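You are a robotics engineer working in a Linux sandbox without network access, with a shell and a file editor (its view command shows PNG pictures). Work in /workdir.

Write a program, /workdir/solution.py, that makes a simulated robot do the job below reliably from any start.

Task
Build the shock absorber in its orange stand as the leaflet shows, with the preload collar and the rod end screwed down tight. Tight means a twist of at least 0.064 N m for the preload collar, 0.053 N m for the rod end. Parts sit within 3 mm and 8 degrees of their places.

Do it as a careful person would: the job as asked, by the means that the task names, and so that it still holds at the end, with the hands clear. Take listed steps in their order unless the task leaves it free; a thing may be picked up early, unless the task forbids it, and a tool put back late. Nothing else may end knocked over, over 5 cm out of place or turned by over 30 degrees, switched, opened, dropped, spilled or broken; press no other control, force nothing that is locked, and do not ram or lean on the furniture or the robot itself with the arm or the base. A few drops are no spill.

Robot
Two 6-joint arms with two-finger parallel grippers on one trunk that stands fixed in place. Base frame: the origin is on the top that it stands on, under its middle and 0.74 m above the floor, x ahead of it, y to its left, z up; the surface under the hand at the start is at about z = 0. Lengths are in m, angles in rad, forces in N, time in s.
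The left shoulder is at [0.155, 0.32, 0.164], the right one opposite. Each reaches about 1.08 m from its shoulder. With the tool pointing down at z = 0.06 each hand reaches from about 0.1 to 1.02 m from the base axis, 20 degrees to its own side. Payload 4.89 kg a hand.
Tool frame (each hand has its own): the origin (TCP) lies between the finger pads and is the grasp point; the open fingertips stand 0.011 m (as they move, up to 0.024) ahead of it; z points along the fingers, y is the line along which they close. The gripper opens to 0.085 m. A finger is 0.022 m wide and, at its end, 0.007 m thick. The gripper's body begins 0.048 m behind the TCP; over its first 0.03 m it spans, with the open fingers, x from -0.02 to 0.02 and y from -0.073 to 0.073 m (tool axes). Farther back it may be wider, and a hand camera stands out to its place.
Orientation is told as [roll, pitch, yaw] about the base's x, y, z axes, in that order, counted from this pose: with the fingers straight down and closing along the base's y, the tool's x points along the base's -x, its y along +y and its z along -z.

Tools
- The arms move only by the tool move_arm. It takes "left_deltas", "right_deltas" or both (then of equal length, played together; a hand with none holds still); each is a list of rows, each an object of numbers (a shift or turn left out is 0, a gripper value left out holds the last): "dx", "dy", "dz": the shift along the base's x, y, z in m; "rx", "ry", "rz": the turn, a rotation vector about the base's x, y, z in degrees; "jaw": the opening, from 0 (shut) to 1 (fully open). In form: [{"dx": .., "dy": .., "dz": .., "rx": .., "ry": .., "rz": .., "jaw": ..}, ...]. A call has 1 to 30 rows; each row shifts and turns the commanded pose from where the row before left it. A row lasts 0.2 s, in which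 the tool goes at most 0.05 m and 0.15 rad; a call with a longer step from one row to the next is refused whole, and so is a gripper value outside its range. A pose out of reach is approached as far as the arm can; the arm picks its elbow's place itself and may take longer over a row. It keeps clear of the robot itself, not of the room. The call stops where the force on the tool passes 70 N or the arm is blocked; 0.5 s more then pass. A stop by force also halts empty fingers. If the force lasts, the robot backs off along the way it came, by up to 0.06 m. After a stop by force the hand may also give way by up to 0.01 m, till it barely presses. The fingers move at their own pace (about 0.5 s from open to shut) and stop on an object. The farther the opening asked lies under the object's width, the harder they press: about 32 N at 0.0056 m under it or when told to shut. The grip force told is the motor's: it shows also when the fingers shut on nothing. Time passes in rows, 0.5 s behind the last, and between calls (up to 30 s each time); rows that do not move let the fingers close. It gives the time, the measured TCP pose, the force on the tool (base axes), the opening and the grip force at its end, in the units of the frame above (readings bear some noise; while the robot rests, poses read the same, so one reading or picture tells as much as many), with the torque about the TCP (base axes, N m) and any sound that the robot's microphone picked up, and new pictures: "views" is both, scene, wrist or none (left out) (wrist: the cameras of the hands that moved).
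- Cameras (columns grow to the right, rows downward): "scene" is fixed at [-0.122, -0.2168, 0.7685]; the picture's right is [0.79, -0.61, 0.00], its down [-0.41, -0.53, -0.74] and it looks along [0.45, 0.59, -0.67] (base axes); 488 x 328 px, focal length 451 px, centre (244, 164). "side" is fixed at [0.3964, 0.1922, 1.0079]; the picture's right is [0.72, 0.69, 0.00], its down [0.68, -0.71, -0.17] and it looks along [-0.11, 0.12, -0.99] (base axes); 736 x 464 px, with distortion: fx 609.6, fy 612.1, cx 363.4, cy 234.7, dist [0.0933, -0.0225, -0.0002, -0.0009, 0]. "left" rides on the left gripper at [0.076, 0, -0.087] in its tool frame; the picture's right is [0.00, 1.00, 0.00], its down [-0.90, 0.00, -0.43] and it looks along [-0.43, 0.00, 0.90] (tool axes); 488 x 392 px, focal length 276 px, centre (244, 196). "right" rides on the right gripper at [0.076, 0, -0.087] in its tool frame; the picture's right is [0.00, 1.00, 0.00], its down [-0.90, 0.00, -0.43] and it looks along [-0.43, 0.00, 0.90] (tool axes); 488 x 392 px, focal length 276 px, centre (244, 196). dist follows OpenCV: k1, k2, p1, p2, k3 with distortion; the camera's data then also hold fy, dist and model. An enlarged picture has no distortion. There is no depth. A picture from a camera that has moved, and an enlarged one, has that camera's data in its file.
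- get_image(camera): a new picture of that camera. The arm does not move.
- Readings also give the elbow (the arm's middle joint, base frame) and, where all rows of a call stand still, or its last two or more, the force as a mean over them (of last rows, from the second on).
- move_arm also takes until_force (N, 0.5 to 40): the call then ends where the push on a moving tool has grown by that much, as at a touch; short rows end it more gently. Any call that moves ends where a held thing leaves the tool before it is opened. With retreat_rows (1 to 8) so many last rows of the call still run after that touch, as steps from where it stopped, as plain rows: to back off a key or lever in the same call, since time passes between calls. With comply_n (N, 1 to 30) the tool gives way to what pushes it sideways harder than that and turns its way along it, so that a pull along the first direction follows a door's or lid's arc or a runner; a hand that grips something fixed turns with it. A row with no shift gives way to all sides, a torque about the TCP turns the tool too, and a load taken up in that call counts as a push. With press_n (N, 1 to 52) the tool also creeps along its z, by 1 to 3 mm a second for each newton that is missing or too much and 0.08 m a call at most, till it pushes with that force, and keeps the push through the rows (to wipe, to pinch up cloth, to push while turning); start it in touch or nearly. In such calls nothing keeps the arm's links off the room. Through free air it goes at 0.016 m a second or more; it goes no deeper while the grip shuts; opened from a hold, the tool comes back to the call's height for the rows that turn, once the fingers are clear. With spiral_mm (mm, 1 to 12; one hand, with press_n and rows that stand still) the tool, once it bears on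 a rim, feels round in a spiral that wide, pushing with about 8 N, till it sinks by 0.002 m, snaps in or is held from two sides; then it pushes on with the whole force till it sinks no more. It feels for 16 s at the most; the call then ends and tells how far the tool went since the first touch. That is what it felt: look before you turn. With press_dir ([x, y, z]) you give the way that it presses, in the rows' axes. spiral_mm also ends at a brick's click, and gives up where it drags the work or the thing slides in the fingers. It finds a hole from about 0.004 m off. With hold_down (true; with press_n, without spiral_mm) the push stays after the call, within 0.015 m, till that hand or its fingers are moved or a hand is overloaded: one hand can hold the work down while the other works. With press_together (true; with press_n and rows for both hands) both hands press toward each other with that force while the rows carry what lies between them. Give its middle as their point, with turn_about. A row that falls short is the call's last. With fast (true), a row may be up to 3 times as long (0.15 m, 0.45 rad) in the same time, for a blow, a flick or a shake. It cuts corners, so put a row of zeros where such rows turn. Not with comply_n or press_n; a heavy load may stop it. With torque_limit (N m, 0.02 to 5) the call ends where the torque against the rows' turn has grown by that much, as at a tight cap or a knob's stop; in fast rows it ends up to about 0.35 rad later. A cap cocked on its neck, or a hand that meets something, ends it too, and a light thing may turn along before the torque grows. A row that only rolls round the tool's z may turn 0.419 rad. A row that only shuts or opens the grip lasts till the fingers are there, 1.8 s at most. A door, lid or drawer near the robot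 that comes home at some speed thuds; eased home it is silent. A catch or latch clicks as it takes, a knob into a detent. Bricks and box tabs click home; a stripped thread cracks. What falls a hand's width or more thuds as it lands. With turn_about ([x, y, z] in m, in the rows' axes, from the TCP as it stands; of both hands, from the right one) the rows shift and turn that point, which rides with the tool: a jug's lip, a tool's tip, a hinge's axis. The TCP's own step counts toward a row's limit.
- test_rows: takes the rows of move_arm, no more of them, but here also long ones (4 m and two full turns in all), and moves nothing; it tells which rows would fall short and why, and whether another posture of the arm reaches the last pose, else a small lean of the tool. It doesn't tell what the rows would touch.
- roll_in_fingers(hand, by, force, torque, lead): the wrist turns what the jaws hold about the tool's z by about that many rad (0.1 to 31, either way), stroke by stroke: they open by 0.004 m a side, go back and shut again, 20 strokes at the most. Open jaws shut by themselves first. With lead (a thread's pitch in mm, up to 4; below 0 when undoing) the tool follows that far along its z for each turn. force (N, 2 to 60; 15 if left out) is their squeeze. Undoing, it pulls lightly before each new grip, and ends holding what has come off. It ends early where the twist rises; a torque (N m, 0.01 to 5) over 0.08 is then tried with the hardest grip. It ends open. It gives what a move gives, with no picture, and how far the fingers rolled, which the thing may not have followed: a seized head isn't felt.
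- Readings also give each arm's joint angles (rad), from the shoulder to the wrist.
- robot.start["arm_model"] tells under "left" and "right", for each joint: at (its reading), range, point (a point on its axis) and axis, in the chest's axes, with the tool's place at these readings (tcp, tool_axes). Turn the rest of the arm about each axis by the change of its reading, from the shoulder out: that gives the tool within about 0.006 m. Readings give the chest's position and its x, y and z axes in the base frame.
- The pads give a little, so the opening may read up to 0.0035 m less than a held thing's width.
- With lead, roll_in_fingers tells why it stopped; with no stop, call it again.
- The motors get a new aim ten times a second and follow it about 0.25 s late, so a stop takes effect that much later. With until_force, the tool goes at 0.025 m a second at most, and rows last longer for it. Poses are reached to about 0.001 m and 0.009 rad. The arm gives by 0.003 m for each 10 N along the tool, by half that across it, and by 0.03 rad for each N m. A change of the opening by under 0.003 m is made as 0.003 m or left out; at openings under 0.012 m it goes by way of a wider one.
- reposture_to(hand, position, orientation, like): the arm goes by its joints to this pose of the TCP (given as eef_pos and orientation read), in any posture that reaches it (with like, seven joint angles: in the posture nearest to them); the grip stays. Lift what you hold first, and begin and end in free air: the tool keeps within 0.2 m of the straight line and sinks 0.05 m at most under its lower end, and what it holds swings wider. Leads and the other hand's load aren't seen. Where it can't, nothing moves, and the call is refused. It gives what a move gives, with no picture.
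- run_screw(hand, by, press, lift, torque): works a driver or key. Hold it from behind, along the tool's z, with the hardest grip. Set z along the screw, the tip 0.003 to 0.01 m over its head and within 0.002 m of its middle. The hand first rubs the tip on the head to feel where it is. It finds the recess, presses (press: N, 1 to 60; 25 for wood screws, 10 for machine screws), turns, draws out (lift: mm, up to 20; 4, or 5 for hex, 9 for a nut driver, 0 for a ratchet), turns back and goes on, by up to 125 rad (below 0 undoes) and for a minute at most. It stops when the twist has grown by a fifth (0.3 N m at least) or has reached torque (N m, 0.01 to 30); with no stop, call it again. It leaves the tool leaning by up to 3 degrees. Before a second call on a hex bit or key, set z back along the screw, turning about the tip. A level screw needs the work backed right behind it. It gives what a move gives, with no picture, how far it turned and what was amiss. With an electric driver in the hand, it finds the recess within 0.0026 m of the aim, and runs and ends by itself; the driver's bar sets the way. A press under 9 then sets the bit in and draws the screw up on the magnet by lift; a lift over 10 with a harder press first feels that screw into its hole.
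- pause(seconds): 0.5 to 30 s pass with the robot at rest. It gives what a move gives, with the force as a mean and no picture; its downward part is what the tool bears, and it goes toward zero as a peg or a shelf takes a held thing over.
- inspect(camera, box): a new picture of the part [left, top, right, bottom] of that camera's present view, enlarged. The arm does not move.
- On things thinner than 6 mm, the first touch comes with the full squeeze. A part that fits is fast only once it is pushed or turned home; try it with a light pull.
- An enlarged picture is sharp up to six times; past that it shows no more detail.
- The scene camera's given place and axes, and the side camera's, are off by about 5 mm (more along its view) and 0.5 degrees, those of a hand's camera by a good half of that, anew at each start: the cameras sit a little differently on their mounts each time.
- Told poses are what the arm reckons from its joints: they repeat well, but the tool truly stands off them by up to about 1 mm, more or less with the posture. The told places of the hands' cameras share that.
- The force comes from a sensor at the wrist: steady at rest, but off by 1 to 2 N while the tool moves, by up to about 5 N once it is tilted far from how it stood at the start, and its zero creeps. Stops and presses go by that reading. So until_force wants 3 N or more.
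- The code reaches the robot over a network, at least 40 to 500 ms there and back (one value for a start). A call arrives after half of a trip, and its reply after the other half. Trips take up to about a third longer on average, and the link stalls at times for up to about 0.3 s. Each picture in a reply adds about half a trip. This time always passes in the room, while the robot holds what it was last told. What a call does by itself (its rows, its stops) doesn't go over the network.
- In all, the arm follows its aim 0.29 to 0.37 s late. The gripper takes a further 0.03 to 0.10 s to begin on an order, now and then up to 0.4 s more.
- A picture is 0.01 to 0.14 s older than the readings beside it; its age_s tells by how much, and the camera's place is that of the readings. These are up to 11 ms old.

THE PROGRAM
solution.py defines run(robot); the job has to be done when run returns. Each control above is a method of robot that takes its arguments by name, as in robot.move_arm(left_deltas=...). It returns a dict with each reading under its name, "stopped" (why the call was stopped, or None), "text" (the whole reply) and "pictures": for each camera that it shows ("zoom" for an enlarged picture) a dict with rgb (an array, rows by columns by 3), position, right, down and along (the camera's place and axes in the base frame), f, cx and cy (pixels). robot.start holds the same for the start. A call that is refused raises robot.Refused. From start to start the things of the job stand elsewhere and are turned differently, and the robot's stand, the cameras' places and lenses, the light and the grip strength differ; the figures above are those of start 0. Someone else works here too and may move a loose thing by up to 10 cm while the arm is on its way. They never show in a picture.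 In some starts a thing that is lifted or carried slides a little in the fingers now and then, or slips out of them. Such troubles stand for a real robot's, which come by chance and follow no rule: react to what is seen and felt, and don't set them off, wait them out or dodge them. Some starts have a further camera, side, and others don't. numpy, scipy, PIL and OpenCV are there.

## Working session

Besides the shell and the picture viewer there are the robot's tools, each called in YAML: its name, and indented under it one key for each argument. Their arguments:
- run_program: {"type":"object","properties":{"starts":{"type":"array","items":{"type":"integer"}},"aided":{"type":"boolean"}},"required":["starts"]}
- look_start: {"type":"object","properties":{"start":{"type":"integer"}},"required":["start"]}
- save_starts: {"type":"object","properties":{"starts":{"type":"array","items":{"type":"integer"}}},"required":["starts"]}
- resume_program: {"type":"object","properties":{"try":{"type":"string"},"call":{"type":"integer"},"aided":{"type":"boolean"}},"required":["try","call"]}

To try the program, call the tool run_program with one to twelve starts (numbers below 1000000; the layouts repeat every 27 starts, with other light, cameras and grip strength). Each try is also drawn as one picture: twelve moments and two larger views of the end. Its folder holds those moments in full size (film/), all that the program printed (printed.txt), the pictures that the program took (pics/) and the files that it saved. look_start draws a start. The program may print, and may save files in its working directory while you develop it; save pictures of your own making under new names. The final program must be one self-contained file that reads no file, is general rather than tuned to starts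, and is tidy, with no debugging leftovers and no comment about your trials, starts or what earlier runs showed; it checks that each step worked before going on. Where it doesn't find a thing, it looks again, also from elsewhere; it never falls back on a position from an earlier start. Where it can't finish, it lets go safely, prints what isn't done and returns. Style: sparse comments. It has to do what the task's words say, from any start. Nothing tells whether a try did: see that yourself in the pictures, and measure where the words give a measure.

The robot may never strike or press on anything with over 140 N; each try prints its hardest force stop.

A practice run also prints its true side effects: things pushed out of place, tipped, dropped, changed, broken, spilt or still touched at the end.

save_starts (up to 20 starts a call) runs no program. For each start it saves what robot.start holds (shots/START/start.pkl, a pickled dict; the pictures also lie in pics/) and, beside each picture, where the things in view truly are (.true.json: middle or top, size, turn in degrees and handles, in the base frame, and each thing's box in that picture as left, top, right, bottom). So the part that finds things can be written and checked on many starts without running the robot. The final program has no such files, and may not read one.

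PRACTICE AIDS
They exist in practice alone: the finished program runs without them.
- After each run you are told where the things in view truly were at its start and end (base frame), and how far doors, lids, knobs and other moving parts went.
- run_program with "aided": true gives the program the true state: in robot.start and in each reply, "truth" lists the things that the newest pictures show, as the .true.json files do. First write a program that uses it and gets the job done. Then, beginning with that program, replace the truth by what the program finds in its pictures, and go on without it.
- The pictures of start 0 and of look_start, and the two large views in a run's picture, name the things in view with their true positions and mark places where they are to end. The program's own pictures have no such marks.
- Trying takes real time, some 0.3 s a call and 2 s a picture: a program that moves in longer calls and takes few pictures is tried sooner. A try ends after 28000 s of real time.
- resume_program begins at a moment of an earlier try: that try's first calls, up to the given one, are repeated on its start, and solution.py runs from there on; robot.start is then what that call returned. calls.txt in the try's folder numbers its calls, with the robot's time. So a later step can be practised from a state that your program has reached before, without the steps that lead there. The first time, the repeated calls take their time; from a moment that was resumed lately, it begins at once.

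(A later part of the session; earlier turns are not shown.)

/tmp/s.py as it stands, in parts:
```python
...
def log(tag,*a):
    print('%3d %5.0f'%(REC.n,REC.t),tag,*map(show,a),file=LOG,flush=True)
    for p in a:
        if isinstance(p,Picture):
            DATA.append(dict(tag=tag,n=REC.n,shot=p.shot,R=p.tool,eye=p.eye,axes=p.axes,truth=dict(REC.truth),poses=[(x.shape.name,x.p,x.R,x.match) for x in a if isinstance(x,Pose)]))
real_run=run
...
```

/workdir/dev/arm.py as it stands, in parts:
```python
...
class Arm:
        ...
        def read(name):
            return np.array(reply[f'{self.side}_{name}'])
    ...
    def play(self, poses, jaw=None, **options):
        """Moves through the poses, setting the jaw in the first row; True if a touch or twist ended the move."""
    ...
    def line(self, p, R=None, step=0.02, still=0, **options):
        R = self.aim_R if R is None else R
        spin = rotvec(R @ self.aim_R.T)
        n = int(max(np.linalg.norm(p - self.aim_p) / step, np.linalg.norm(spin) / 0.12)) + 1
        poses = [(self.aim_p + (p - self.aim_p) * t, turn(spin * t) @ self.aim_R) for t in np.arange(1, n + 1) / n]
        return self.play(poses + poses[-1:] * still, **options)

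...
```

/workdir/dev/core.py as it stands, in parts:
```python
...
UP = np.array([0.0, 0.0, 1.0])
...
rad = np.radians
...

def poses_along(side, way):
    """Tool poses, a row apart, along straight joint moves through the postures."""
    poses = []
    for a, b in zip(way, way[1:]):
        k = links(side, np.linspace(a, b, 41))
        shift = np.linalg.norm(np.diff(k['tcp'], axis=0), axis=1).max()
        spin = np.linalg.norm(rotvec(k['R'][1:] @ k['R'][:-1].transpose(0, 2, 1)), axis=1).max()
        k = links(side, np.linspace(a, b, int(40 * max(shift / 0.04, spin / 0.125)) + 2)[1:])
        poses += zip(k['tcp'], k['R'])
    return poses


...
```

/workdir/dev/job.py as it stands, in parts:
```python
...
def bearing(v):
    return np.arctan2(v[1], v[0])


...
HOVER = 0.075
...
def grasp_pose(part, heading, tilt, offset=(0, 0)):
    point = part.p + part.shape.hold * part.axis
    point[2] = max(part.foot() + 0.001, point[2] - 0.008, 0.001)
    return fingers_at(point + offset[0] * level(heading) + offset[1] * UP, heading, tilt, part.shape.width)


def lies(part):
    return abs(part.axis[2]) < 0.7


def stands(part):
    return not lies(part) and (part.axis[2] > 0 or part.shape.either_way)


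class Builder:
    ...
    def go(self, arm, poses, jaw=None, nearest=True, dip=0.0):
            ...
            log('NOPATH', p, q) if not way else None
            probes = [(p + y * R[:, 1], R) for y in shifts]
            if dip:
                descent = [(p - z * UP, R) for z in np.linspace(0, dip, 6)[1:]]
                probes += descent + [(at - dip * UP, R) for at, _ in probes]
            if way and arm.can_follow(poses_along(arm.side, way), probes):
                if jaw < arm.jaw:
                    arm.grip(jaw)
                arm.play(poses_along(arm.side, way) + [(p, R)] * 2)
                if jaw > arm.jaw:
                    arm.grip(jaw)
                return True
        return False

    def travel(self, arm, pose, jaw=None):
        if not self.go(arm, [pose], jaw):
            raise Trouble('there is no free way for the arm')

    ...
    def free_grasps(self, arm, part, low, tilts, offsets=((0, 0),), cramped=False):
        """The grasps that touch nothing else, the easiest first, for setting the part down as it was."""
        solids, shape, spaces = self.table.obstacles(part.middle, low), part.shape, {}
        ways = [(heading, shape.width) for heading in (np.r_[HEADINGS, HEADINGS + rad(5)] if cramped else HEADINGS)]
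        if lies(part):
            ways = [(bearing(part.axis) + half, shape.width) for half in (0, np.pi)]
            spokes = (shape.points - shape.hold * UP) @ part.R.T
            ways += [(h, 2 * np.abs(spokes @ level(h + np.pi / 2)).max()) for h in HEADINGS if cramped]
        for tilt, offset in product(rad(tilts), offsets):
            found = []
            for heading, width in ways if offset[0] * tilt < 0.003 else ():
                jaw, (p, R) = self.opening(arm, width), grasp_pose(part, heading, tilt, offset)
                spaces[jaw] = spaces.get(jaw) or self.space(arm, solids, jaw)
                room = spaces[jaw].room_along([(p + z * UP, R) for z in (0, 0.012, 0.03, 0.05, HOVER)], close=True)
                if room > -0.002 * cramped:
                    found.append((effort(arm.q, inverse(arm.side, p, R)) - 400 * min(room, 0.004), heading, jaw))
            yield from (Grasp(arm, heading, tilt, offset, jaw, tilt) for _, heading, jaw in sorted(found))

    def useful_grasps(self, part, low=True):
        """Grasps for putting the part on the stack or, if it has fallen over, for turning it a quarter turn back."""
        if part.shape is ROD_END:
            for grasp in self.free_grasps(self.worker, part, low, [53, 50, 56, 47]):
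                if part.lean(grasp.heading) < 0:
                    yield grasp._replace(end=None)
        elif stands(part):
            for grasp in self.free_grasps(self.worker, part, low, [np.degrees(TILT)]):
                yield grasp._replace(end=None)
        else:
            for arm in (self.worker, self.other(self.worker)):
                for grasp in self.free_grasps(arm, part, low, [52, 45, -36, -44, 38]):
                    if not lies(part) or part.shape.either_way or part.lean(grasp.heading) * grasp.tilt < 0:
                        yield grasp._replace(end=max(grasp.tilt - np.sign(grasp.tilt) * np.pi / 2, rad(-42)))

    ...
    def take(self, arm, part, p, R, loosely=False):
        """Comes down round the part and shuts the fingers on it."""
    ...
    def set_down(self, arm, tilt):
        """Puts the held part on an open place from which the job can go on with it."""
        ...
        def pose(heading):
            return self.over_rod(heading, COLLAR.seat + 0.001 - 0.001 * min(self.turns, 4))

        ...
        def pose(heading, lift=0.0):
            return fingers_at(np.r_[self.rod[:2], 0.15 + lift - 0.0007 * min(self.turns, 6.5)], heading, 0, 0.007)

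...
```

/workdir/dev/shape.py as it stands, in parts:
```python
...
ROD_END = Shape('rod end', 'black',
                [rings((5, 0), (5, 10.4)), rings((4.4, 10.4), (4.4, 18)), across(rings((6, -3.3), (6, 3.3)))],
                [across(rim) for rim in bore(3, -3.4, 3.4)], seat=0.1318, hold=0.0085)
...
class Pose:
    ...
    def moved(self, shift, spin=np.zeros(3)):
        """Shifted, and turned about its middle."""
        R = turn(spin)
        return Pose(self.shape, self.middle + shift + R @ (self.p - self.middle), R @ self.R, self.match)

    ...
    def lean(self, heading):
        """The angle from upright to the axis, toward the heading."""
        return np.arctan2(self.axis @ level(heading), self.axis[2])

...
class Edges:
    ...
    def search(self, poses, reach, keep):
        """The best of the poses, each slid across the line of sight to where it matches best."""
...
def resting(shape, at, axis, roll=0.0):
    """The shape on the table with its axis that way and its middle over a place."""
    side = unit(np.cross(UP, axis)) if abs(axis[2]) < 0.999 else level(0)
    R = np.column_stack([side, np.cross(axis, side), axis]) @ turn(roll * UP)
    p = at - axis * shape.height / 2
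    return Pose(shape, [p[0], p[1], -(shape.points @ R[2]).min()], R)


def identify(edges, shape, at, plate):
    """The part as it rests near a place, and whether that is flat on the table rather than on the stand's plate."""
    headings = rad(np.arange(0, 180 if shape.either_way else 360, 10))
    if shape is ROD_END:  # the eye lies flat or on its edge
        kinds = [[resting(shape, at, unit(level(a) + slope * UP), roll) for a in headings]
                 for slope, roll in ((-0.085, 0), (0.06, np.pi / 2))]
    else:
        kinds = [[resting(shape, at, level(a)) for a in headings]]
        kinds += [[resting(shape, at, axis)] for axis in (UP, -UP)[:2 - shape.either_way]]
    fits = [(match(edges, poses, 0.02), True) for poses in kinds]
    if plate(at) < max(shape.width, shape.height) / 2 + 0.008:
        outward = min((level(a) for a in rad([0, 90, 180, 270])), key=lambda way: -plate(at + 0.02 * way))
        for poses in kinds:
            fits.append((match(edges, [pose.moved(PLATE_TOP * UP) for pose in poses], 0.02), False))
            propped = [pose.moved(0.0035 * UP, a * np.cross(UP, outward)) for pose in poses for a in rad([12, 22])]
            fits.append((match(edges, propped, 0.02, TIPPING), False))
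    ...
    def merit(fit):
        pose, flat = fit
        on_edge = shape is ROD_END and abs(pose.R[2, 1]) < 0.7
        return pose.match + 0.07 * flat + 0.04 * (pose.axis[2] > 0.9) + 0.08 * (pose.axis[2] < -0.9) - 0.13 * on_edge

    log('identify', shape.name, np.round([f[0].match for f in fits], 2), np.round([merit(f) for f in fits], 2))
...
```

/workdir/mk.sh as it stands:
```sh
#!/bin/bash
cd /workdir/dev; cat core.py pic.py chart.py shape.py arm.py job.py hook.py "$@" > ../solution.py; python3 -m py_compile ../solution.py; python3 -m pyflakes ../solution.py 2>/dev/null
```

run_program:
  starts: [60,61,62,63,64,65]
  aided: true

```text
start 60: the program ran to its end; ended at 1034 s after 743 calls; force stops 0; side effects: none; picture: runs/053_start60/film.png
truly, at the start (base frame, m): short spring middle [0.061, 0.169, 0.009], turned 35.0 degrees; spring coupler middle [0.259, 0.463, 0.007], turned 87.0 degrees; bump stop middle [0.161, 0.077, 0.007], turned 71.0 degrees; long spring middle [0.197, 0.552, 0.023], turned 142.0 degrees; spring seat middle [0.17, 0.262, 0.006], turned 119.0 degrees; preload collar middle [0.255, 0.206, 0.006], turned -15.0 degrees; rod end middle [0.185, 0.388, 0.005], turned 34.0 degrees; leaflet middle [0.509, 0.389, 0.133], turned -89.0 degrees; shock body middle [0.25, 0.32, 0.075], turned -90.0 degrees; gearbox cover middle [0.325, -0.128, 0.016], turned -87.0 degrees; peg stand middle [0.31, 0.13, 0.009], turned -90.0 degrees
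truly, at the end (base frame, m): short spring middle [0.25, 0.32, 0.058], turned -40.0 degrees; spring coupler middle [0.25, 0.32, 0.07], turned 92.0 degrees; bump stop middle [0.25, 0.321, 0.099], turned 149.0 degrees; long spring middle [0.25, 0.32, 0.096], turned 151.0 degrees; spring seat middle [0.25, 0.32, 0.122], turned 115.0 degrees; preload collar middle [0.25, 0.32, 0.047], turned -63.0 degrees; rod end middle [0.124, 0.338, 0.014], turned 108.0 degrees
preload collar: it slipped out of the fingers
bump stop: it slipped out of the fingers
long spring: it slipped out of the fingers
rod end: it slipped out of the fingers
rod end: it was not found
rod end: the fingers cannot get round it
rod end: it was not found
Not done, gave up on the rod end. Still to fit: rod end.
calls 743 t 1033.7 cpu 67

start 61: the program ran to its end; ended at 1284 s after 659 calls; force stops 0; side effects: none; picture: runs/053_start61/film.png
truly, at the start (base frame, m): short spring middle [0.358, 0.087, 0.009], turned -164.0 degrees; spring coupler middle [0.177, 0.311, 0.007], turned -123.0 degrees; bump stop middle [0.215, -0.095, 0.007], turned 143.0 degrees; long spring middle [0.263, 0.315, 0.023], turned -133.0 degrees; spring seat middle [0.315, -0.059, 0.006], turned -30.0 degrees; preload collar middle [0.268, -0.005, 0.006], turned -16.0 degrees; rod end middle [0.387, 0.165, 0.005], turned 155.0 degrees; leaflet middle [0.569, 0.371, 0.133], turned -90.0 degrees; gearbox cover middle [0.375, -0.228, 0.016], turned -87.0 degrees; peg stand middle [0.36, 0.03, 0.009], turned -90.0 degrees; skate bearing middle [0.276, -0.188, 0.017], turned -90.0 degrees; leaflet middle [0.619, -0.47, 0.133], turned -90.0 degrees; skate bearing middle [0.276, -0.23, 0.017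], turned -90.0 degrees; skate bearing middle [0.276, -0.272, 0.017], turned -90.0 degrees
truly, at the end (base frame, m): short spring middle [0.3, 0.22, 0.058], turned 97.0 degrees; spring coupler middle [0.3, 0.22, 0.07], turned -140.0 degrees; bump stop middle [0.3, 0.22, 0.099], turned -20.0 degrees; long spring middle [0.301, 0.22, 0.096], turned -161.0 degrees; spring seat middle [0.3, 0.22, 0.121], turned -106.0 degrees; preload collar middle [0.3, 0.22, 0.046], turned -85.0 degrees; rod end middle [0.3, 0.22, 0.141], turned -90.0 degrees
preload collar: it slipped out of the fingers
short spring: it slipped out of the fingers
short spring: the fingers did not close on it
bump stop: it slipped out of the fingers
spring seat: it slipped out of the fingers
rod end: it slipped out of the fingers
The shock absorber is built.
calls 659 t 1283.9 cpu 29

start 62: the program ran to its end; ended at 308 s after 251 calls; force stops 0; side effects: shock collar on the floor; picture: runs/053_start62/film.png
truly, at the start (base frame, m): short spring middle [0.348, 0.215, 0.009], turned -26.0 degrees; spring coupler middle [0.234, 0.498, 0.007], turned 132.0 degrees; bump stop middle [0.347, 0.435, 0.007], turned 113.0 degrees; long spring middle [0.158, 0.342, 0.023], turned 94.0 degrees; spring seat middle [0.303, 0.392, 0.006], turned -163.0 degrees; preload collar middle [0.129, 0.177, 0.006], turned 64.0 degrees; rod end middle [0.411, 0.236, 0.005], turned 179.0 degrees; shock body middle [0.25, 0.32, 0.075], turned -90.0 degrees; leaflet middle [0.56, 0.359, 0.133], turned -86.0 degrees; peg stand middle [0.31, 0.13, 0.009], turned -90.0 degrees; gearbox cover middle [0.325, -0.128, 0.016], turned -87.0 degrees
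truly, at the end (base frame, m): short spring middle [0.348, 0.215, 0.009], turned -26.0 degrees; spring coupler middle [0.234, 0.498, 0.007], turned 132.0 degrees; bump stop middle [0.347, 0.435, 0.007], turned 113.0 degrees; long spring middle [0.158, 0.342, 0.023], turned 94.0 degrees; spring seat middle [0.303, 0.392, 0.006], turned -163.0 degrees; preload collar middle [-0.775, 1.039, -0.725], turned -50.0 degrees; rod end middle [0.411, 0.236, 0.005], turned 179.0 degrees
preload collar: it slipped out of the fingers
preload collar: it was not found
preload collar: it was not found
Not done, gave up on the preload collar. Still to fit: preload collar, short spring, spring coupler, bump stop, long spring, spring seat, rod end.
calls 251 t 308.2 cpu 46

start 63: the program ran to its end; ended at 1165 s after 651 calls; force stops 0; side effects: none; picture: runs/053_start63/film.png
truly, at the start (base frame, m): short spring middle [0.279, -0.045, 0.009], turned 43.0 degrees; spring coupler middle [0.241, 0.072, 0.007], turned 107.0 degrees; bump stop middle [0.27, 0.409, 0.007], turned 66.0 degrees; long spring middle [0.24, 0.327, 0.023], turned -89.0 degrees; spring seat middle [0.419, -0.001, 0.006], turned -136.0 degrees; preload collar middle [0.245, 0.142, 0.006], turned 125.0 degrees; rod end middle [0.146, 0.211, 0.005], turned -39.0 degrees; peg stand middle [0.31, 0.03, 0.009], turned -90.0 degrees; shock body middle [0.25, 0.22, 0.075], turned -90.0 degrees; gearbox cover middle [0.325, -0.228, 0.016], turned -87.0 degrees
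truly, at the end (base frame, m): short spring middle [0.25, 0.22, 0.058], turned -38.0 degrees; spring coupler middle [0.25, 0.22, 0.07], turned 51.0 degrees; bump stop middle [0.25, 0.22, 0.099], turned -164.0 degrees; long spring middle [0.25, 0.22, 0.096], turned -6.0 degrees; spring seat middle [0.25, 0.22, 0.121], turned 80.0 degrees; preload collar middle [0.25, 0.22, 0.046], turned 87.0 degrees; rod end middle [0.25, 0.22, 0.141], turned 90.0 degrees
spring coupler: it slipped out of the fingers
bump stop: it slipped out of the fingers
spring seat: it slipped out of the fingers
rod end: it slipped out of the fingers
The shock absorber is built.
calls 651 t 1164.7 cpu 28

start 64: the program ran to its end; ended at 1008 s after 536 calls; force stops 0; side effects: none; picture: runs/053_start64/film.png
truly, at the start (base frame, m): short spring middle [0.149, 0.066, 0.009], turned -27.0 degrees; spring coupler middle [0.413, 0.206, 0.007], turned 133.0 degrees; bump stop middle [0.385, 0.102, 0.007], turned -18.0 degrees; long spring middle [0.32, 0.253, 0.023], turned 123.0 degrees; spring seat middle [0.17, 0.148, 0.006], turned -174.0 degrees; preload collar middle [0.246, 0.198, 0.006], turned -141.0 degrees; rod end middle [0.177, 0.265, 0.005], turned 15.0 degrees; leaflet middle [0.613, 0.253, 0.133], turned -85.0 degrees; shock body middle [0.3, 0.17, 0.075], turned -90.0 degrees; peg stand middle [0.36, -0.02, 0.009], turned -90.0 degrees
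truly, at the end (base frame, m): short spring middle [0.3, 0.17, 0.058], turned -41.0 degrees; spring coupler middle [0.3, 0.17, 0.07], turned -151.0 degrees; bump stop middle [0.3, 0.17, 0.099], turned -4.0 degrees; long spring middle [0.3, 0.17, 0.096], turned -28.0 degrees; spring seat middle [0.3, 0.17, 0.121], turned -177.0 degrees; preload collar middle [0.3, 0.17, 0.046], turned -20.0 degrees; rod end middle [0.3, 0.17, 0.141], turned -90.0 degrees
preload collar: it slipped out of the fingers
short spring: it slipped out of the fingers
long spring: it slipped out of the fingers
rod end: it slipped out of the fingers
The shock absorber is built.
calls 536 t 1008.4 cpu 25

start 65: the program ran to its end; ended at 811 s after 504 calls; force stops 0; side effects: shock bumper on the floor; picture: runs/053_start65/film.png
truly, at the start (base frame, m): short spring middle [0.227, 0.273, 0.009], turned -97.0 degrees; spring coupler middle [0.26, 0.135, 0.007], turned -51.0 degrees; bump stop middle [0.174, 0.345, 0.007], turned -81.0 degrees; long spring middle [0.415, 0.341, 0.023], turned 126.0 degrees; spring seat middle [0.262, 0.35, 0.006], turned -73.0 degrees; preload collar middle [0.441, 0.239, 0.006], turned -164.0 degrees; rod end middle [0.151, 0.196, 0.005], turned 10.0 degrees; peg stand middle [0.36, 0.08, 0.009], turned -90.0 degrees; shock body middle [0.3, 0.27, 0.075], turned -90.0 degrees; leaflet middle [0.615, 0.379, 0.133], turned -93.0 degrees; gearbox cover middle [0.375, -0.178, 0.016], turned -87.0 degrees; skate bearing middle [0.234, -0.138, 0.017], turned -90.0 degrees; bearing rack middle [0.255, -0.18, 0.009], turned -90.0 degrees
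truly, at the end (base frame, m): short spring middle [0.3, 0.27, 0.058], turned 77.0 degrees; spring coupler middle [0.3, 0.27, 0.07], turned -36.0 degrees; bump stop middle [-0.224, 0.226, -0.734], turned -84.0 degrees; long spring middle [0.415, 0.341, 0.023], turned 126.0 degrees; spring seat middle [0.262, 0.35, 0.006], turned -73.0 degrees; preload collar middle [0.3, 0.27, 0.047], turned -161.0 degrees; rod end middle [0.151, 0.196, 0.005], turned 10.0 degrees
short spring: it slipped out of the fingers
spring coupler: it slipped out of the fingers
bump stop: the fingers did not close on it
bump stop: it slipped out of the fingers
bump stop: it was not found
bump stop: it was not found
Not done, gave up on the bump stop. Still to fit: bump stop, long spring, spring seat, rod end.
calls 504 t 811.4 cpu 39
```

```bash
cd /workdir && python3 - <<'E'
import glob,re,numpy as np
nr=0
for f in sorted(glob.glob('runs/0[345]*/log.txt')):
    if f.split('/')[1][:3] in('047','053','050','051'): continue
    L=open(f).read().splitlines(); nr+=1
    for i,l in enumerate(L):
        if 'TROUBLE it slipped' in l:
            g=[x for x in L[:i] if ' grip ' in x][-1]; h=[x for x in L[:i] if ' hover ' in x][-1]
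            a=np.array(re.search(r'\[(.*?)\]',h).group(1).split(),float); name=re.search(r'<(.*?) \[',h).group(1)
            nx=[x for x in L[i:] if (' peer ' in x) and name in x and float(re.search(r' m (\S+)',x).group(1))>.42]
            b=np.array(re.search(r'\[(.*?)\]',nx[0]).group(1).split(),float) if nx else a*np.nan
            print(f.split('/')[1],name,'calls after grip',int(l.split()[0])-int(g.split()[0]),'s',int(l.split()[1])-int(g.split()[1]),'moved %.0f'%np.linalg.norm((a-b)[:2]),nx and nx[0].split('tilt')[1][:4])
print(nr,'runs')
E
```

```text
033_start0 long spring calls after grip 1 s 2 moved 23  90>
033_start0 long spring calls after grip 1 s 2 moved 10  90>
033_start0 long spring calls after grip 3 s 4 moved 106  0> 
033_start1 bump stop calls after grip 1 s 2 moved 92  90>
035_start13 spring coupler calls after grip 1 s 2 moved 19  180
035_start13 rod end calls after grip 1 s 2 moved 76  95>
046_start19 spring seat calls after grip 1 s 2 moved 1  0> 
046_start22 rod end calls after grip 3 s 5 moved 89  95>
048_start41 preload collar calls after grip 1 s 1 moved 49  0> 
048_start41 short spring calls after grip 3 s 4 moved 1  0> 
048_start41 rod end calls after grip 3 s 3 moved nan []
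048_start44 spring seat calls after grip 4 s 8 moved 145  180
048_start47 bump stop calls after grip 1 s 1 moved 4  90>
048_start47 bump stop calls after grip 4 s 5 moved 54  0> 
048_start47 bump stop calls after grip 3 s 6 moved nan []
052_start108 rod end calls after grip 1 s 1 moved 2  95>
052_start18 short spring calls after grip 1 s 1 moved 26  90>
052_start18 long spring calls after grip 1 s 1 moved 30  90>
50 runs
```

```bash
cd /workdir && cat > sub.py <<'E'
def sub(f,*pairs):
    s=open('dev/'+f).read()
    for a,b in pairs:
        assert s.count(a)==1,(f,a,s.count(a))
        s=s.replace(a,b)
    open('dev/'+f,'w').write(s)
E
python3 - <<'E'
from sub import sub
sub('core.py',("def poses_along(side, way):","def poses_along(side, way, step=0.04):"),("max(shift / 0.04, spin","max(shift / step, spin"))
sub('shape.py',("""    if shape is ROD_END:  # the eye lies flat or on its edge
""","""    if shape is ROD_END:  # the eye lies flat, on its edge, or is on top
"""),
("""                 for slope, roll in ((-0.085, 0), (0.06, np.pi / 2))]
""","""                 for slope, roll in ((-0.085, 0), (0.06, np.pi / 2))]
        kinds += [[resting(shape, at, UP, roll) for roll in headings[:18]]]
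"""),
("""        on_edge = shape is ROD_END and abs(pose.R[2, 1]) < 0.7
        return pose.match + 0.07 * flat + 0.04 * (pose.axis[2] > 0.9) + 0.08 * (pose.axis[2] < -0.9) - 0.13 * on_edge
""","""        unusual = shape is ROD_END and abs(pose.R[2, 1]) < 0.7
        return pose.match + 0.07 * flat + 0.04 * (pose.axis[2] > 0.9) + 0.08 * (pose.axis[2] < -0.9) - 0.13 * unusual
"""))
sub('job.py',("arm.play(poses_along(arm.side, way) + [(p, R)] * 2)","arm.play(poses_along(arm.side, way, 0.022 if arm.held else 0.04) + [(p, R)] * 2)"),
("""        if lies(part):
            ways = [(bearing(part.axis) + half, shape.width) for half in (0, np.pi)]
""","""        if lies(part) or shape is ROD_END:
            ways = [(bearing(part.R[:, 2 if lies(part) else 1]) + half, shape.width) for half in (0, np.pi)]
"""),
("""            for grasp in self.free_grasps(self.worker, part, low, [53, 50, 56, 47]):
                if part.lean(grasp.heading) < 0:
""","""            for grasp in self.free_grasps(self.worker, part, low, np.array([53, 50, 56, 47]) - 90 * stands(part)):
                if stands(part) or part.lean(grasp.heading) < 0:
"""))
E
cat > dev/e27.py <<'E'
def experiment(robot):
    fetch=Builder.fetch; state=[0]; edge=robot.start['pictures']['scene']['rgb'].astype(int).sum()%2
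    def f(self,shape):
        if shape is not ROD_END or state[0]>edge: return fetch(self,shape)
        arm=self.worker
        if state[0]==0:
            if not fetch(self,shape): return False
            u=Builder.useful_grasps
            self.set_down(arm,np.arctan2(arm.held.axis[0],-arm.held.axis[2])); log('STOOD UP')
        else:
            find=Builder.find
            def turned(self,shape):
                p,fl=find(self,shape); return p.moved(0*UP,np.pi/2*UP),fl
            part,flat=turned(self,shape)
            g=next(iter(self.free_grasps(arm,part,True,[-37])))
            p,R=grasp_pose(part,g.heading,g.tilt); self.travel(arm,(p+HOVER*UP,R),g.jaw); self.take(arm,part,p,R); arm.line(arm.aim_p+HOVER*UP)
            self.set_down(arm,rad(50)); log('ON EDGE')
        state[0]+=1
        return False
    Builder.fetch=f
    print('edge',edge)
    real_run(robot)
E
./mk.sh e27.py
```

```text
(no output)
```

run_program:
  starts: [66,67,68,69,70]
  aided: true

```text
start 66: the program ran to its end; ended at 934 s after 445 calls; force stops 0; side effects: none; picture: runs/054_start66/film.png
truly, at the start (base frame, m): short spring middle [0.227, 0.208, 0.009], turned -21.0 degrees; spring coupler middle [0.379, 0.352, 0.007], turned -154.0 degrees; bump stop middle [0.226, 0.461, 0.007], turned 163.0 degrees; long spring middle [0.382, 0.401, 0.023], turned 82.0 degrees; spring seat middle [0.411, 0.234, 0.006], turned 78.0 degrees; preload collar middle [0.363, 0.175, 0.006], turned 114.0 degrees; rod end middle [0.349, -0.023, 0.005], turned 81.0 degrees; peg stand middle [0.36, 0.08, 0.009], turned -90.0 degrees; gearbox cover middle [0.375, -0.178, 0.016], turned -87.0 degrees; shock body middle [0.3, 0.27, 0.075], turned -90.0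 degrees
truly, at the end (base frame, m): short spring middle [0.3, 0.27, 0.058], turned -27.0 degrees; spring coupler middle [0.3, 0.27, 0.07], turned -140.0 degrees; bump stop middle [0.3, 0.27, 0.099], turned 149.0 degrees; long spring middle [0.3, 0.27, 0.096], turned 104.0 degrees; spring seat middle [0.3, 0.27, 0.121], turned 102.0 degrees; preload collar middle [0.3, 0.27, 0.046], turned 98.0 degrees; rod end middle [0.3, 0.27, 0.141], turned -90.0 degrees
edge 0
spring seat: it slipped out of the fingers
rod end: it is no longer where it was seen
The shock absorber is built.
calls 445 t 934.2 cpu 20

start 67: the program ran to its end; ended at 1136 s after 791 calls; force stops 0; side effects: none; picture: runs/054_start67/film.png
truly, at the start (base frame, m): short spring middle [0.088, -0.049, 0.009], turned -168.0 degrees; spring coupler middle [0.246, 0.141, 0.007], turned -67.0 degrees; bump stop middle [0.348, -0.028, 0.007], turned -76.0 degrees; long spring middle [0.137, 0.079, 0.023], turned -168.0 degrees; spring seat middle [0.165, 0.218, 0.006], turned -135.0 degrees; preload collar middle [0.37, 0.253, 0.006], turned 168.0 degrees; rod end middle [0.239, 0.262, 0.01], turned 20.0 degrees; leaflet middle [0.526, 0.393, 0.133], turned -88.0 degrees; peg stand middle [0.31, 0.03, 0.009], turned -90.0 degrees; shock body middle [0.25, 0.22, 0.075], turned -90.0 degrees
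truly, at the end (base frame, m): short spring middle [0.25, 0.221, 0.058], turned -142.0 degrees; spring coupler middle [0.25, 0.22, 0.07], turned -52.0 degrees; bump stop middle [0.25, 0.22, 0.099], turned -141.0 degrees; long spring middle [0.25, 0.22, 0.096], turned 128.0 degrees; spring seat middle [0.25, 0.22, 0.122], turned 71.0 degrees; preload collar middle [0.25, 0.22, 0.047], turned 31.0 degrees; rod end middle [0.329, 0.353, 0.014], turned -147.0 degrees
edge 1
rod end: it is no longer where it was seen
rod end: it is no longer where it was seen
rod end: it is no longer where it was seen
rod end: it is no longer where it was seen
rod end: it is no longer where it was seen
rod end: it is no longer where it was seen
rod end: it is no longer where it was seen
rod end: it is no longer where it was seen
rod end: it is no longer where it was seen
rod end: it is no longer where it was seen
rod end: it is no longer where it was seen
rod end: it is no longer where it was seen
rod end: it is no longer where it was seen
rod end: it is no longer where it was seen
rod end: it is no longer where it was seen
Not done, gave up on the rod end. Still to fit: rod end.
calls 791 t 1136.3 cpu 74

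start 68: the program ran to its end; ended at 722 s after 360 calls; force stops 0; side effects: none; picture: runs/054_start68/film.png
truly, at the start (base frame, m): short spring middle [0.402, -0.402, 0.009], turned 79.0 degrees; spring coupler middle [0.356, -0.1, 0.007], turned 110.0 degrees; bump stop middle [0.263, -0.165, 0.007], turned -80.0 degrees; long spring middle [0.101, -0.186, 0.023], turned -158.0 degrees; spring seat middle [0.343, 0.091, 0.006], turned 137.0 degrees; preload collar middle [0.158, -0.031, 0.006], turned -155.0 degrees; rod end middle [0.241, -0.132, 0.005], turned 86.0 degrees; leaflet middle [0.569, -0.139, 0.133], turned -106.0 degrees; gearbox cover middle [0.375, -0.578, 0.016], turned -87.0 degrees; skate bearing middle [0.276, -0.538, 0.017], turned -90.0 degrees; skate bearing middle [0.276, -0.58, 0.017], turned -90.0 degrees; skate bearing middle [0.234, -0.538, 0.017], turned -90.0 degrees; skate bearing middle [0.234, -0.58, 0.017], turned -90.0 degrees; skate bearing middle [0.276, -0.622, 0.017], turned -90.0 degrees; bearing rack middle [0.255, -0.58, 0.009], turned -90.0 degrees; skate bearing middle [0.234, -0.622, 0.017], turned -90.0 degrees
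truly, at the end (base frame, m): short spring middle [0.3, -0.13, 0.058], turned -122.0 degrees; spring coupler middle [0.3, -0.13, 0.07], turned 99.0 degrees; bump stop middle [0.3, -0.13, 0.099], turned -32.0 degrees; long spring middle [0.299, -0.13, 0.096], turned -169.0 degrees; spring seat middle [0.3, -0.13, 0.122], turned 146.0 degrees; preload collar middle [0.3, -0.13, 0.047], turned -148.0 degrees; rod end middle [0.17, -0.227, 0.005], turned 98.0 degrees; shock body middle [0.3, -0.13, 0.075], turned -92.0 degrees; peg stand middle [0.36, -0.32, 0.009], turned -90.0 degrees; skate bearing middle [0.234, -0.538, 0.017], turned -90.0 degrees; skate bearing middle [0.276, -0.538, 0.017], turned -90.0 degrees; skate bearing middle [0.234, -0.58, 0.017], turned -90.0 degrees; bearing rack middle [0.255, -0.58, 0.009], turned -90.0 degrees; skate bearing middle [0.276, -0.58, 0.017], turned -90.0 degrees; skate bearing middle [0.234, -0.622, 0.017], turned -90.0 degrees; leaflet middle [0.569, -0.139, 0.133], turned -106.0 degrees
edge 1
Traceback (most recent call last):
  File "solution.py", line 1642, in run
    try: (globals().get('experiment') or real_run)(REC)
         ~~~~~~~~~~~~~~~~~~~~~~~~~~~~~~~~~~~~~~~~~^^^^^
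  File "solution.py", line 1667, in experiment
    real_run(robot)
    ~~~~~~~~^^^^^^^
  File "solution.py", line 1596, in run
    builder.build()
    ~~~~~~~~~~~~~^^
  File "solution.py", line 1579, in build
    self.persist(shape.name, lambda: self.advance(shape), 24)
    ~~~~~~~~~~~~^^^^^^^^^^^^^^^^^^^^^^^^^^^^^^^^^^^^^^^^^^^^^
  File "solution.py", line 1565, in persist
    if step():
       ~~~~^^
  File "solution.py", line 1579, in <lambda>
    self.persist(shape.name, lambda: self.advance(shape), 24)
                                     ~~~~~~~~~~~~^^^^^^^
  File "solution.py", line 1538, in advance
    if self.fetch(shape):
       ~~~~~~~~~~^^^^^^^
  File "solution.py", line 1660, in f
    g=next(iter(self.free_grasps(arm,part,True,[-37])))
StopIteration
e 1642, in run
    try: (globals().get('experiment') or real_run)(REC)
         ~~~~~~~~~~~~~~~~~~~~~~~~~~~~~~~~~~~~~~~~~^^^^^
  File "solution.py", line 1667, in experiment
    real_run(robot)
    ~~~~~~~~^^^^^^^
  File "solution.py", line 1596, in run
    builder.build()
    ~~~~~~~~~~~~~^^
  File "solution.py", line 1579, in build
    self.persist(shape.name, lambda: self.advance(shape), 24)
    ~~~~~~~~~~~~^^^^^^^^^^^^^^^^^^^^^^^^^^^^^^^^^^^^^^^^^^^^^
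  File "solution.py", line 1565, in persist
    if step():
       ~~~~^^
  File "solution.py", line 1579, in <lambda>
    self.persist(shape.name, lambda: self.advance(shape), 24)
                                     ~~~~~~~~~~~~^^^^^^^
  File "solution.py", line 1538, in advance
    if self.fetch(shape):
       ~~~~~~~~~~^^^^^^^
  File "solution.py", line 1660, in f
    g=next(iter(self.free_grasps(arm,part,True,[-37])))
StopIteration

calls 360 t 720.9 cpu 23

start 69: the program ran to its end; ended at 680 s after 423 calls; force stops 0; side effects: none; picture: runs/054_start69/film.png
truly, at the start (base frame, m): short spring middle [0.373, 0.183, 0.009], turned 115.0 degrees; spring coupler middle [0.203, 0.414, 0.007], turned 5.0 degrees; long spring middle [0.422, 0.457, 0.023], turned 160.0 degrees; spring seat middle [0.332, 0.262, 0.006], turned -39.0 degrees; preload collar middle [0.255, 0.476, 0.006], turned 28.0 degrees; rod end middle [0.278, 0.058, 0.005], turned 3.0 degrees; leaflet middle [0.561, 0.386, 0.133], turned -91.0 degrees; shock body middle [0.25, 0.32, 0.075], turned -90.0 degrees; gearbox cover middle [0.325, -0.128, 0.016], turned -87.0 degrees; peg stand middle [0.31, 0.13, 0.009], turned -90.0 degrees; skate bearing middle [0.226, -0.088, 0.017], turned -90.0 degrees; skate bearing middle [0.226, -0.13, 0.017], turned -90.0 degrees; skate bearing middle [0.184, -0.088, 0.017], turned -90.0 degrees; skate bearing middle [0.226, -0.172, 0.017], turned -90.0 degrees; skate bearing middle [0.184, -0.13, 0.017], turned -90.0 degrees; bearing rack middle [0.205, -0.13, 0.009], turned -90.0 degrees
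truly, at the end (base frame, m): short spring middle [0.25, 0.321, 0.058], turned 11.0 degrees; spring coupler middle [0.25, 0.32, 0.07], turned -40.0 degrees; long spring middle [0.25, 0.32, 0.096], turned -146.0 degrees; spring seat middle [0.25, 0.32, 0.122], turned -54.0 degrees; preload collar middle [0.25, 0.32, 0.047], turned 40.0 degrees; rod end middle [0.19, 0.074, 0.005], turned -173.0 degrees; skate bearing middle [0.184, -0.088, 0.017], turned -90.0 degrees; skate bearing middle [0.226, -0.088, 0.017], turned -90.0 degrees; peg stand middle [0.31, 0.13, 0.009], turned -90.0 degrees; skate bearing middle [0.184, -0.13, 0.017], turned -90.0 degrees; bearing rack middle [0.205, -0.13, 0.009], turned -90.0 degrees; skate bearing middle [0.226, -0.13, 0.017], turned -90.0 degrees; skate bearing middle [0.184, -0.172, 0.017], turned -90.0 degrees; shock body middle [0.25, 0.32, 0.075], turned -92.0 degrees; skate bearing middle [0.226, -0.172, 0.017], turned -90.0 degrees; gearbox cover middle [0.325, -0.128, 0.016], turned -87.0 degrees
edge 1
rod end: the fingers came down on something
rod end: the fingers came down on something
rod end: the fingers came down on something
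rod end: the fingers came down on something
rod end: the fingers came down on something
Traceback (most recent call last):
  File "solution.py", line 1642, in run
    try: (globals().get('experiment') or real_run)(REC)
         ~~~~~~~~~~~~~~~~~~~~~~~~~~~~~~~~~~~~~~~~~^^^^^
  File "solution.py", line 1667, in experiment
    real_run(robot)
    ~~~~~~~~^^^^^^^
  File "solution.py", line 1596, in run
    builder.build()
    ~~~~~~~~~~~~~^^
  File "solution.py", line 1579, in build
    self.persist(shape.name, lambda: self.advance(shape), 24)
    ~~~~~~~~~~~~^^^^^^^^^^^^^^^^^^^^^^^^^^^^^^^^^^^^^^^^^^^^^
  File "solution.py", line 1565, in persist
    if step():
       ~~~~^^
  File "solution.py", line 1579, in <lambda>
    self.persist(shape.name, lambda: self.advance(shape), 24)
                                     ~~~~~~~~~~~~^^^^^^^
  File "solution.py", line 1538, in advance
    if self.fetch(shape):
       ~~~~~~~~~~^^^^^^^
  File "solution.py", line 1660, in f
    g=next(iter(self.free_grasps(arm,part,True,[-37])))
StopIteration
e 1642, in run
    try: (globals().get('experiment') or real_run)(REC)
         ~~~~~~~~~~~~~~~~~~~~~~~~~~~~~~~~~~~~~~~~~^^^^^
  File "solution.py", line 1667, in experiment
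    real_run(robot)
    ~~~~~~~~^^^^^^^
  File "solution.py", line 1596, in run
    builder.build()
    ~~~~~~~~~~~~~^^
  File "solution.py", line 1579, in build
    self.persist(shape.name, lambda: self.advance(shape), 24)
    ~~~~~~~~~~~~^^^^^^^^^^^^^^^^^^^^^^^^^^^^^^^^^^^^^^^^^^^^^
  File "solution.py", line 1565, in persist
    if step():
       ~~~~^^
  File "solution.py", line 1579, in <lambda>
    self.persist(shape.name, lambda: self.advance(shape), 24)
                                     ~~~~~~~~~~~~^^^^^^^
  File "solution.py", line 1538, in advance
    if self.fetch(shape):
       ~~~~~~~~~~^^^^^^^
  File "solution.py", line 1660, in f
    g=next(iter(self.free_grasps(arm,part,True,[-37])))
StopIteration

calls 423 t 679.7 cpu 24

start 70: the program ran to its end; ended at 646 s after 342 calls; force stops 0; side effects: none; picture: runs/054_start70/film.png
truly, at the start (base frame, m): short spring middle [0.233, 0.209, 0.009], turned -142.0 degrees; spring coupler middle [0.171, 0.176, 0.007], turned -15.0 degrees; bump stop middle [0.117, 0.158, 0.007], turned -30.0 degrees; long spring middle [0.215, 0.262, 0.023], turned 73.0 degrees; spring seat middle [0.208, 0.434, 0.006], turned 71.0 degrees; preload collar middle [0.297, 0.454, 0.006], turned 152.0 degrees; rod end middle [0.312, 0.374, 0.005], turned 78.0 degrees; leaflet middle [0.54, 0.431, 0.133], turned -94.0 degrees; peg stand middle [0.31, 0.13, 0.009], turned -90.0 degrees; gearbox cover middle [0.325, -0.128, 0.016], turned -87.0 degrees; skate bearing middle [0.226, -0.088, 0.017], turned -90.0 degrees; shock body middle [0.25, 0.32, 0.075], turned -90.0 degrees; skate bearing middle [0.226, -0.13, 0.017], turned -90.0 degrees; skate bearing middle [0.226, -0.172, 0.017],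 turned -90.0 degrees; bearing rack middle [0.205, -0.13, 0.009], turned -90.0 degrees
truly, at the end (base frame, m): short spring middle [0.25, 0.32, 0.058], turned -167.0 degrees; spring coupler middle [0.25, 0.32, 0.07], turned -80.0 degrees; bump stop middle [0.25, 0.32, 0.099], turned -94.0 degrees; long spring middle [0.25, 0.32, 0.096], turned 67.0 degrees; preload collar middle [0.25, 0.32, 0.047], turned 165.0 degrees; rod end middle [0.38, 0.435, 0.005], turned 41.0 degrees; shock body middle [0.25, 0.32, 0.075], turned -92.0 degrees; leaflet middle [0.54, 0.431, 0.133], turned -94.0 degrees; peg stand middle [0.31, 0.13, 0.009], turned -90.0 degrees
edge 1
rod end: the fingers did not close on it
Traceback (most recent call last):
  File "solution.py", line 1642, in run
    try: (globals().get('experiment') or real_run)(REC)
         ~~~~~~~~~~~~~~~~~~~~~~~~~~~~~~~~~~~~~~~~~^^^^^
  File "solution.py", line 1667, in experiment
    real_run(robot)
    ~~~~~~~~^^^^^^^
  File "solution.py", line 1596, in run
    builder.build()
    ~~~~~~~~~~~~~^^
  File "solution.py", line 1579, in build
    self.persist(shape.name, lambda: self.advance(shape), 24)
    ~~~~~~~~~~~~^^^^^^^^^^^^^^^^^^^^^^^^^^^^^^^^^^^^^^^^^^^^^
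  File "solution.py", line 1565, in persist
    if step():
       ~~~~^^
  File "solution.py", line 1579, in <lambda>
    self.persist(shape.name, lambda: self.advance(shape), 24)
                                     ~~~~~~~~~~~~^^^^^^^
  File "solution.py", line 1538, in advance
    if self.fetch(shape):
       ~~~~~~~~~~^^^^^^^
  File "solution.py", line 1660, in f
    g=next(iter(self.free_grasps(arm,part,True,[-37])))
StopIteration
e 1642, in run
    try: (globals().get('experiment') or real_run)(REC)
         ~~~~~~~~~~~~~~~~~~~~~~~~~~~~~~~~~~~~~~~~~^^^^^
  File "solution.py", line 1667, in experiment
    real_run(robot)
    ~~~~~~~~^^^^^^^
  File "solution.py", line 1596, in run
    builder.build()
    ~~~~~~~~~~~~~^^
  File "solution.py", line 1579, in build
    self.persist(shape.name, lambda: self.advance(shape), 24)
    ~~~~~~~~~~~~^^^^^^^^^^^^^^^^^^^^^^^^^^^^^^^^^^^^^^^^^^^^^
  File "solution.py", line 1565, in persist
    if step():
       ~~~~^^
  File "solution.py", line 1579, in <lambda>
    self.persist(shape.name, lambda: self.advance(shape), 24)
                                     ~~~~~~~~~~~~^^^^^^^
  File "solution.py", line 1538, in advance
    if self.fetch(shape):
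       ~~~~~~~~~~^^^^^^^
  File "solution.py", line 1660, in f
    g=next(iter(self.free_grasps(arm,part,True,[-37])))
StopIteration

calls 342 t 644.7 cpu 17
```

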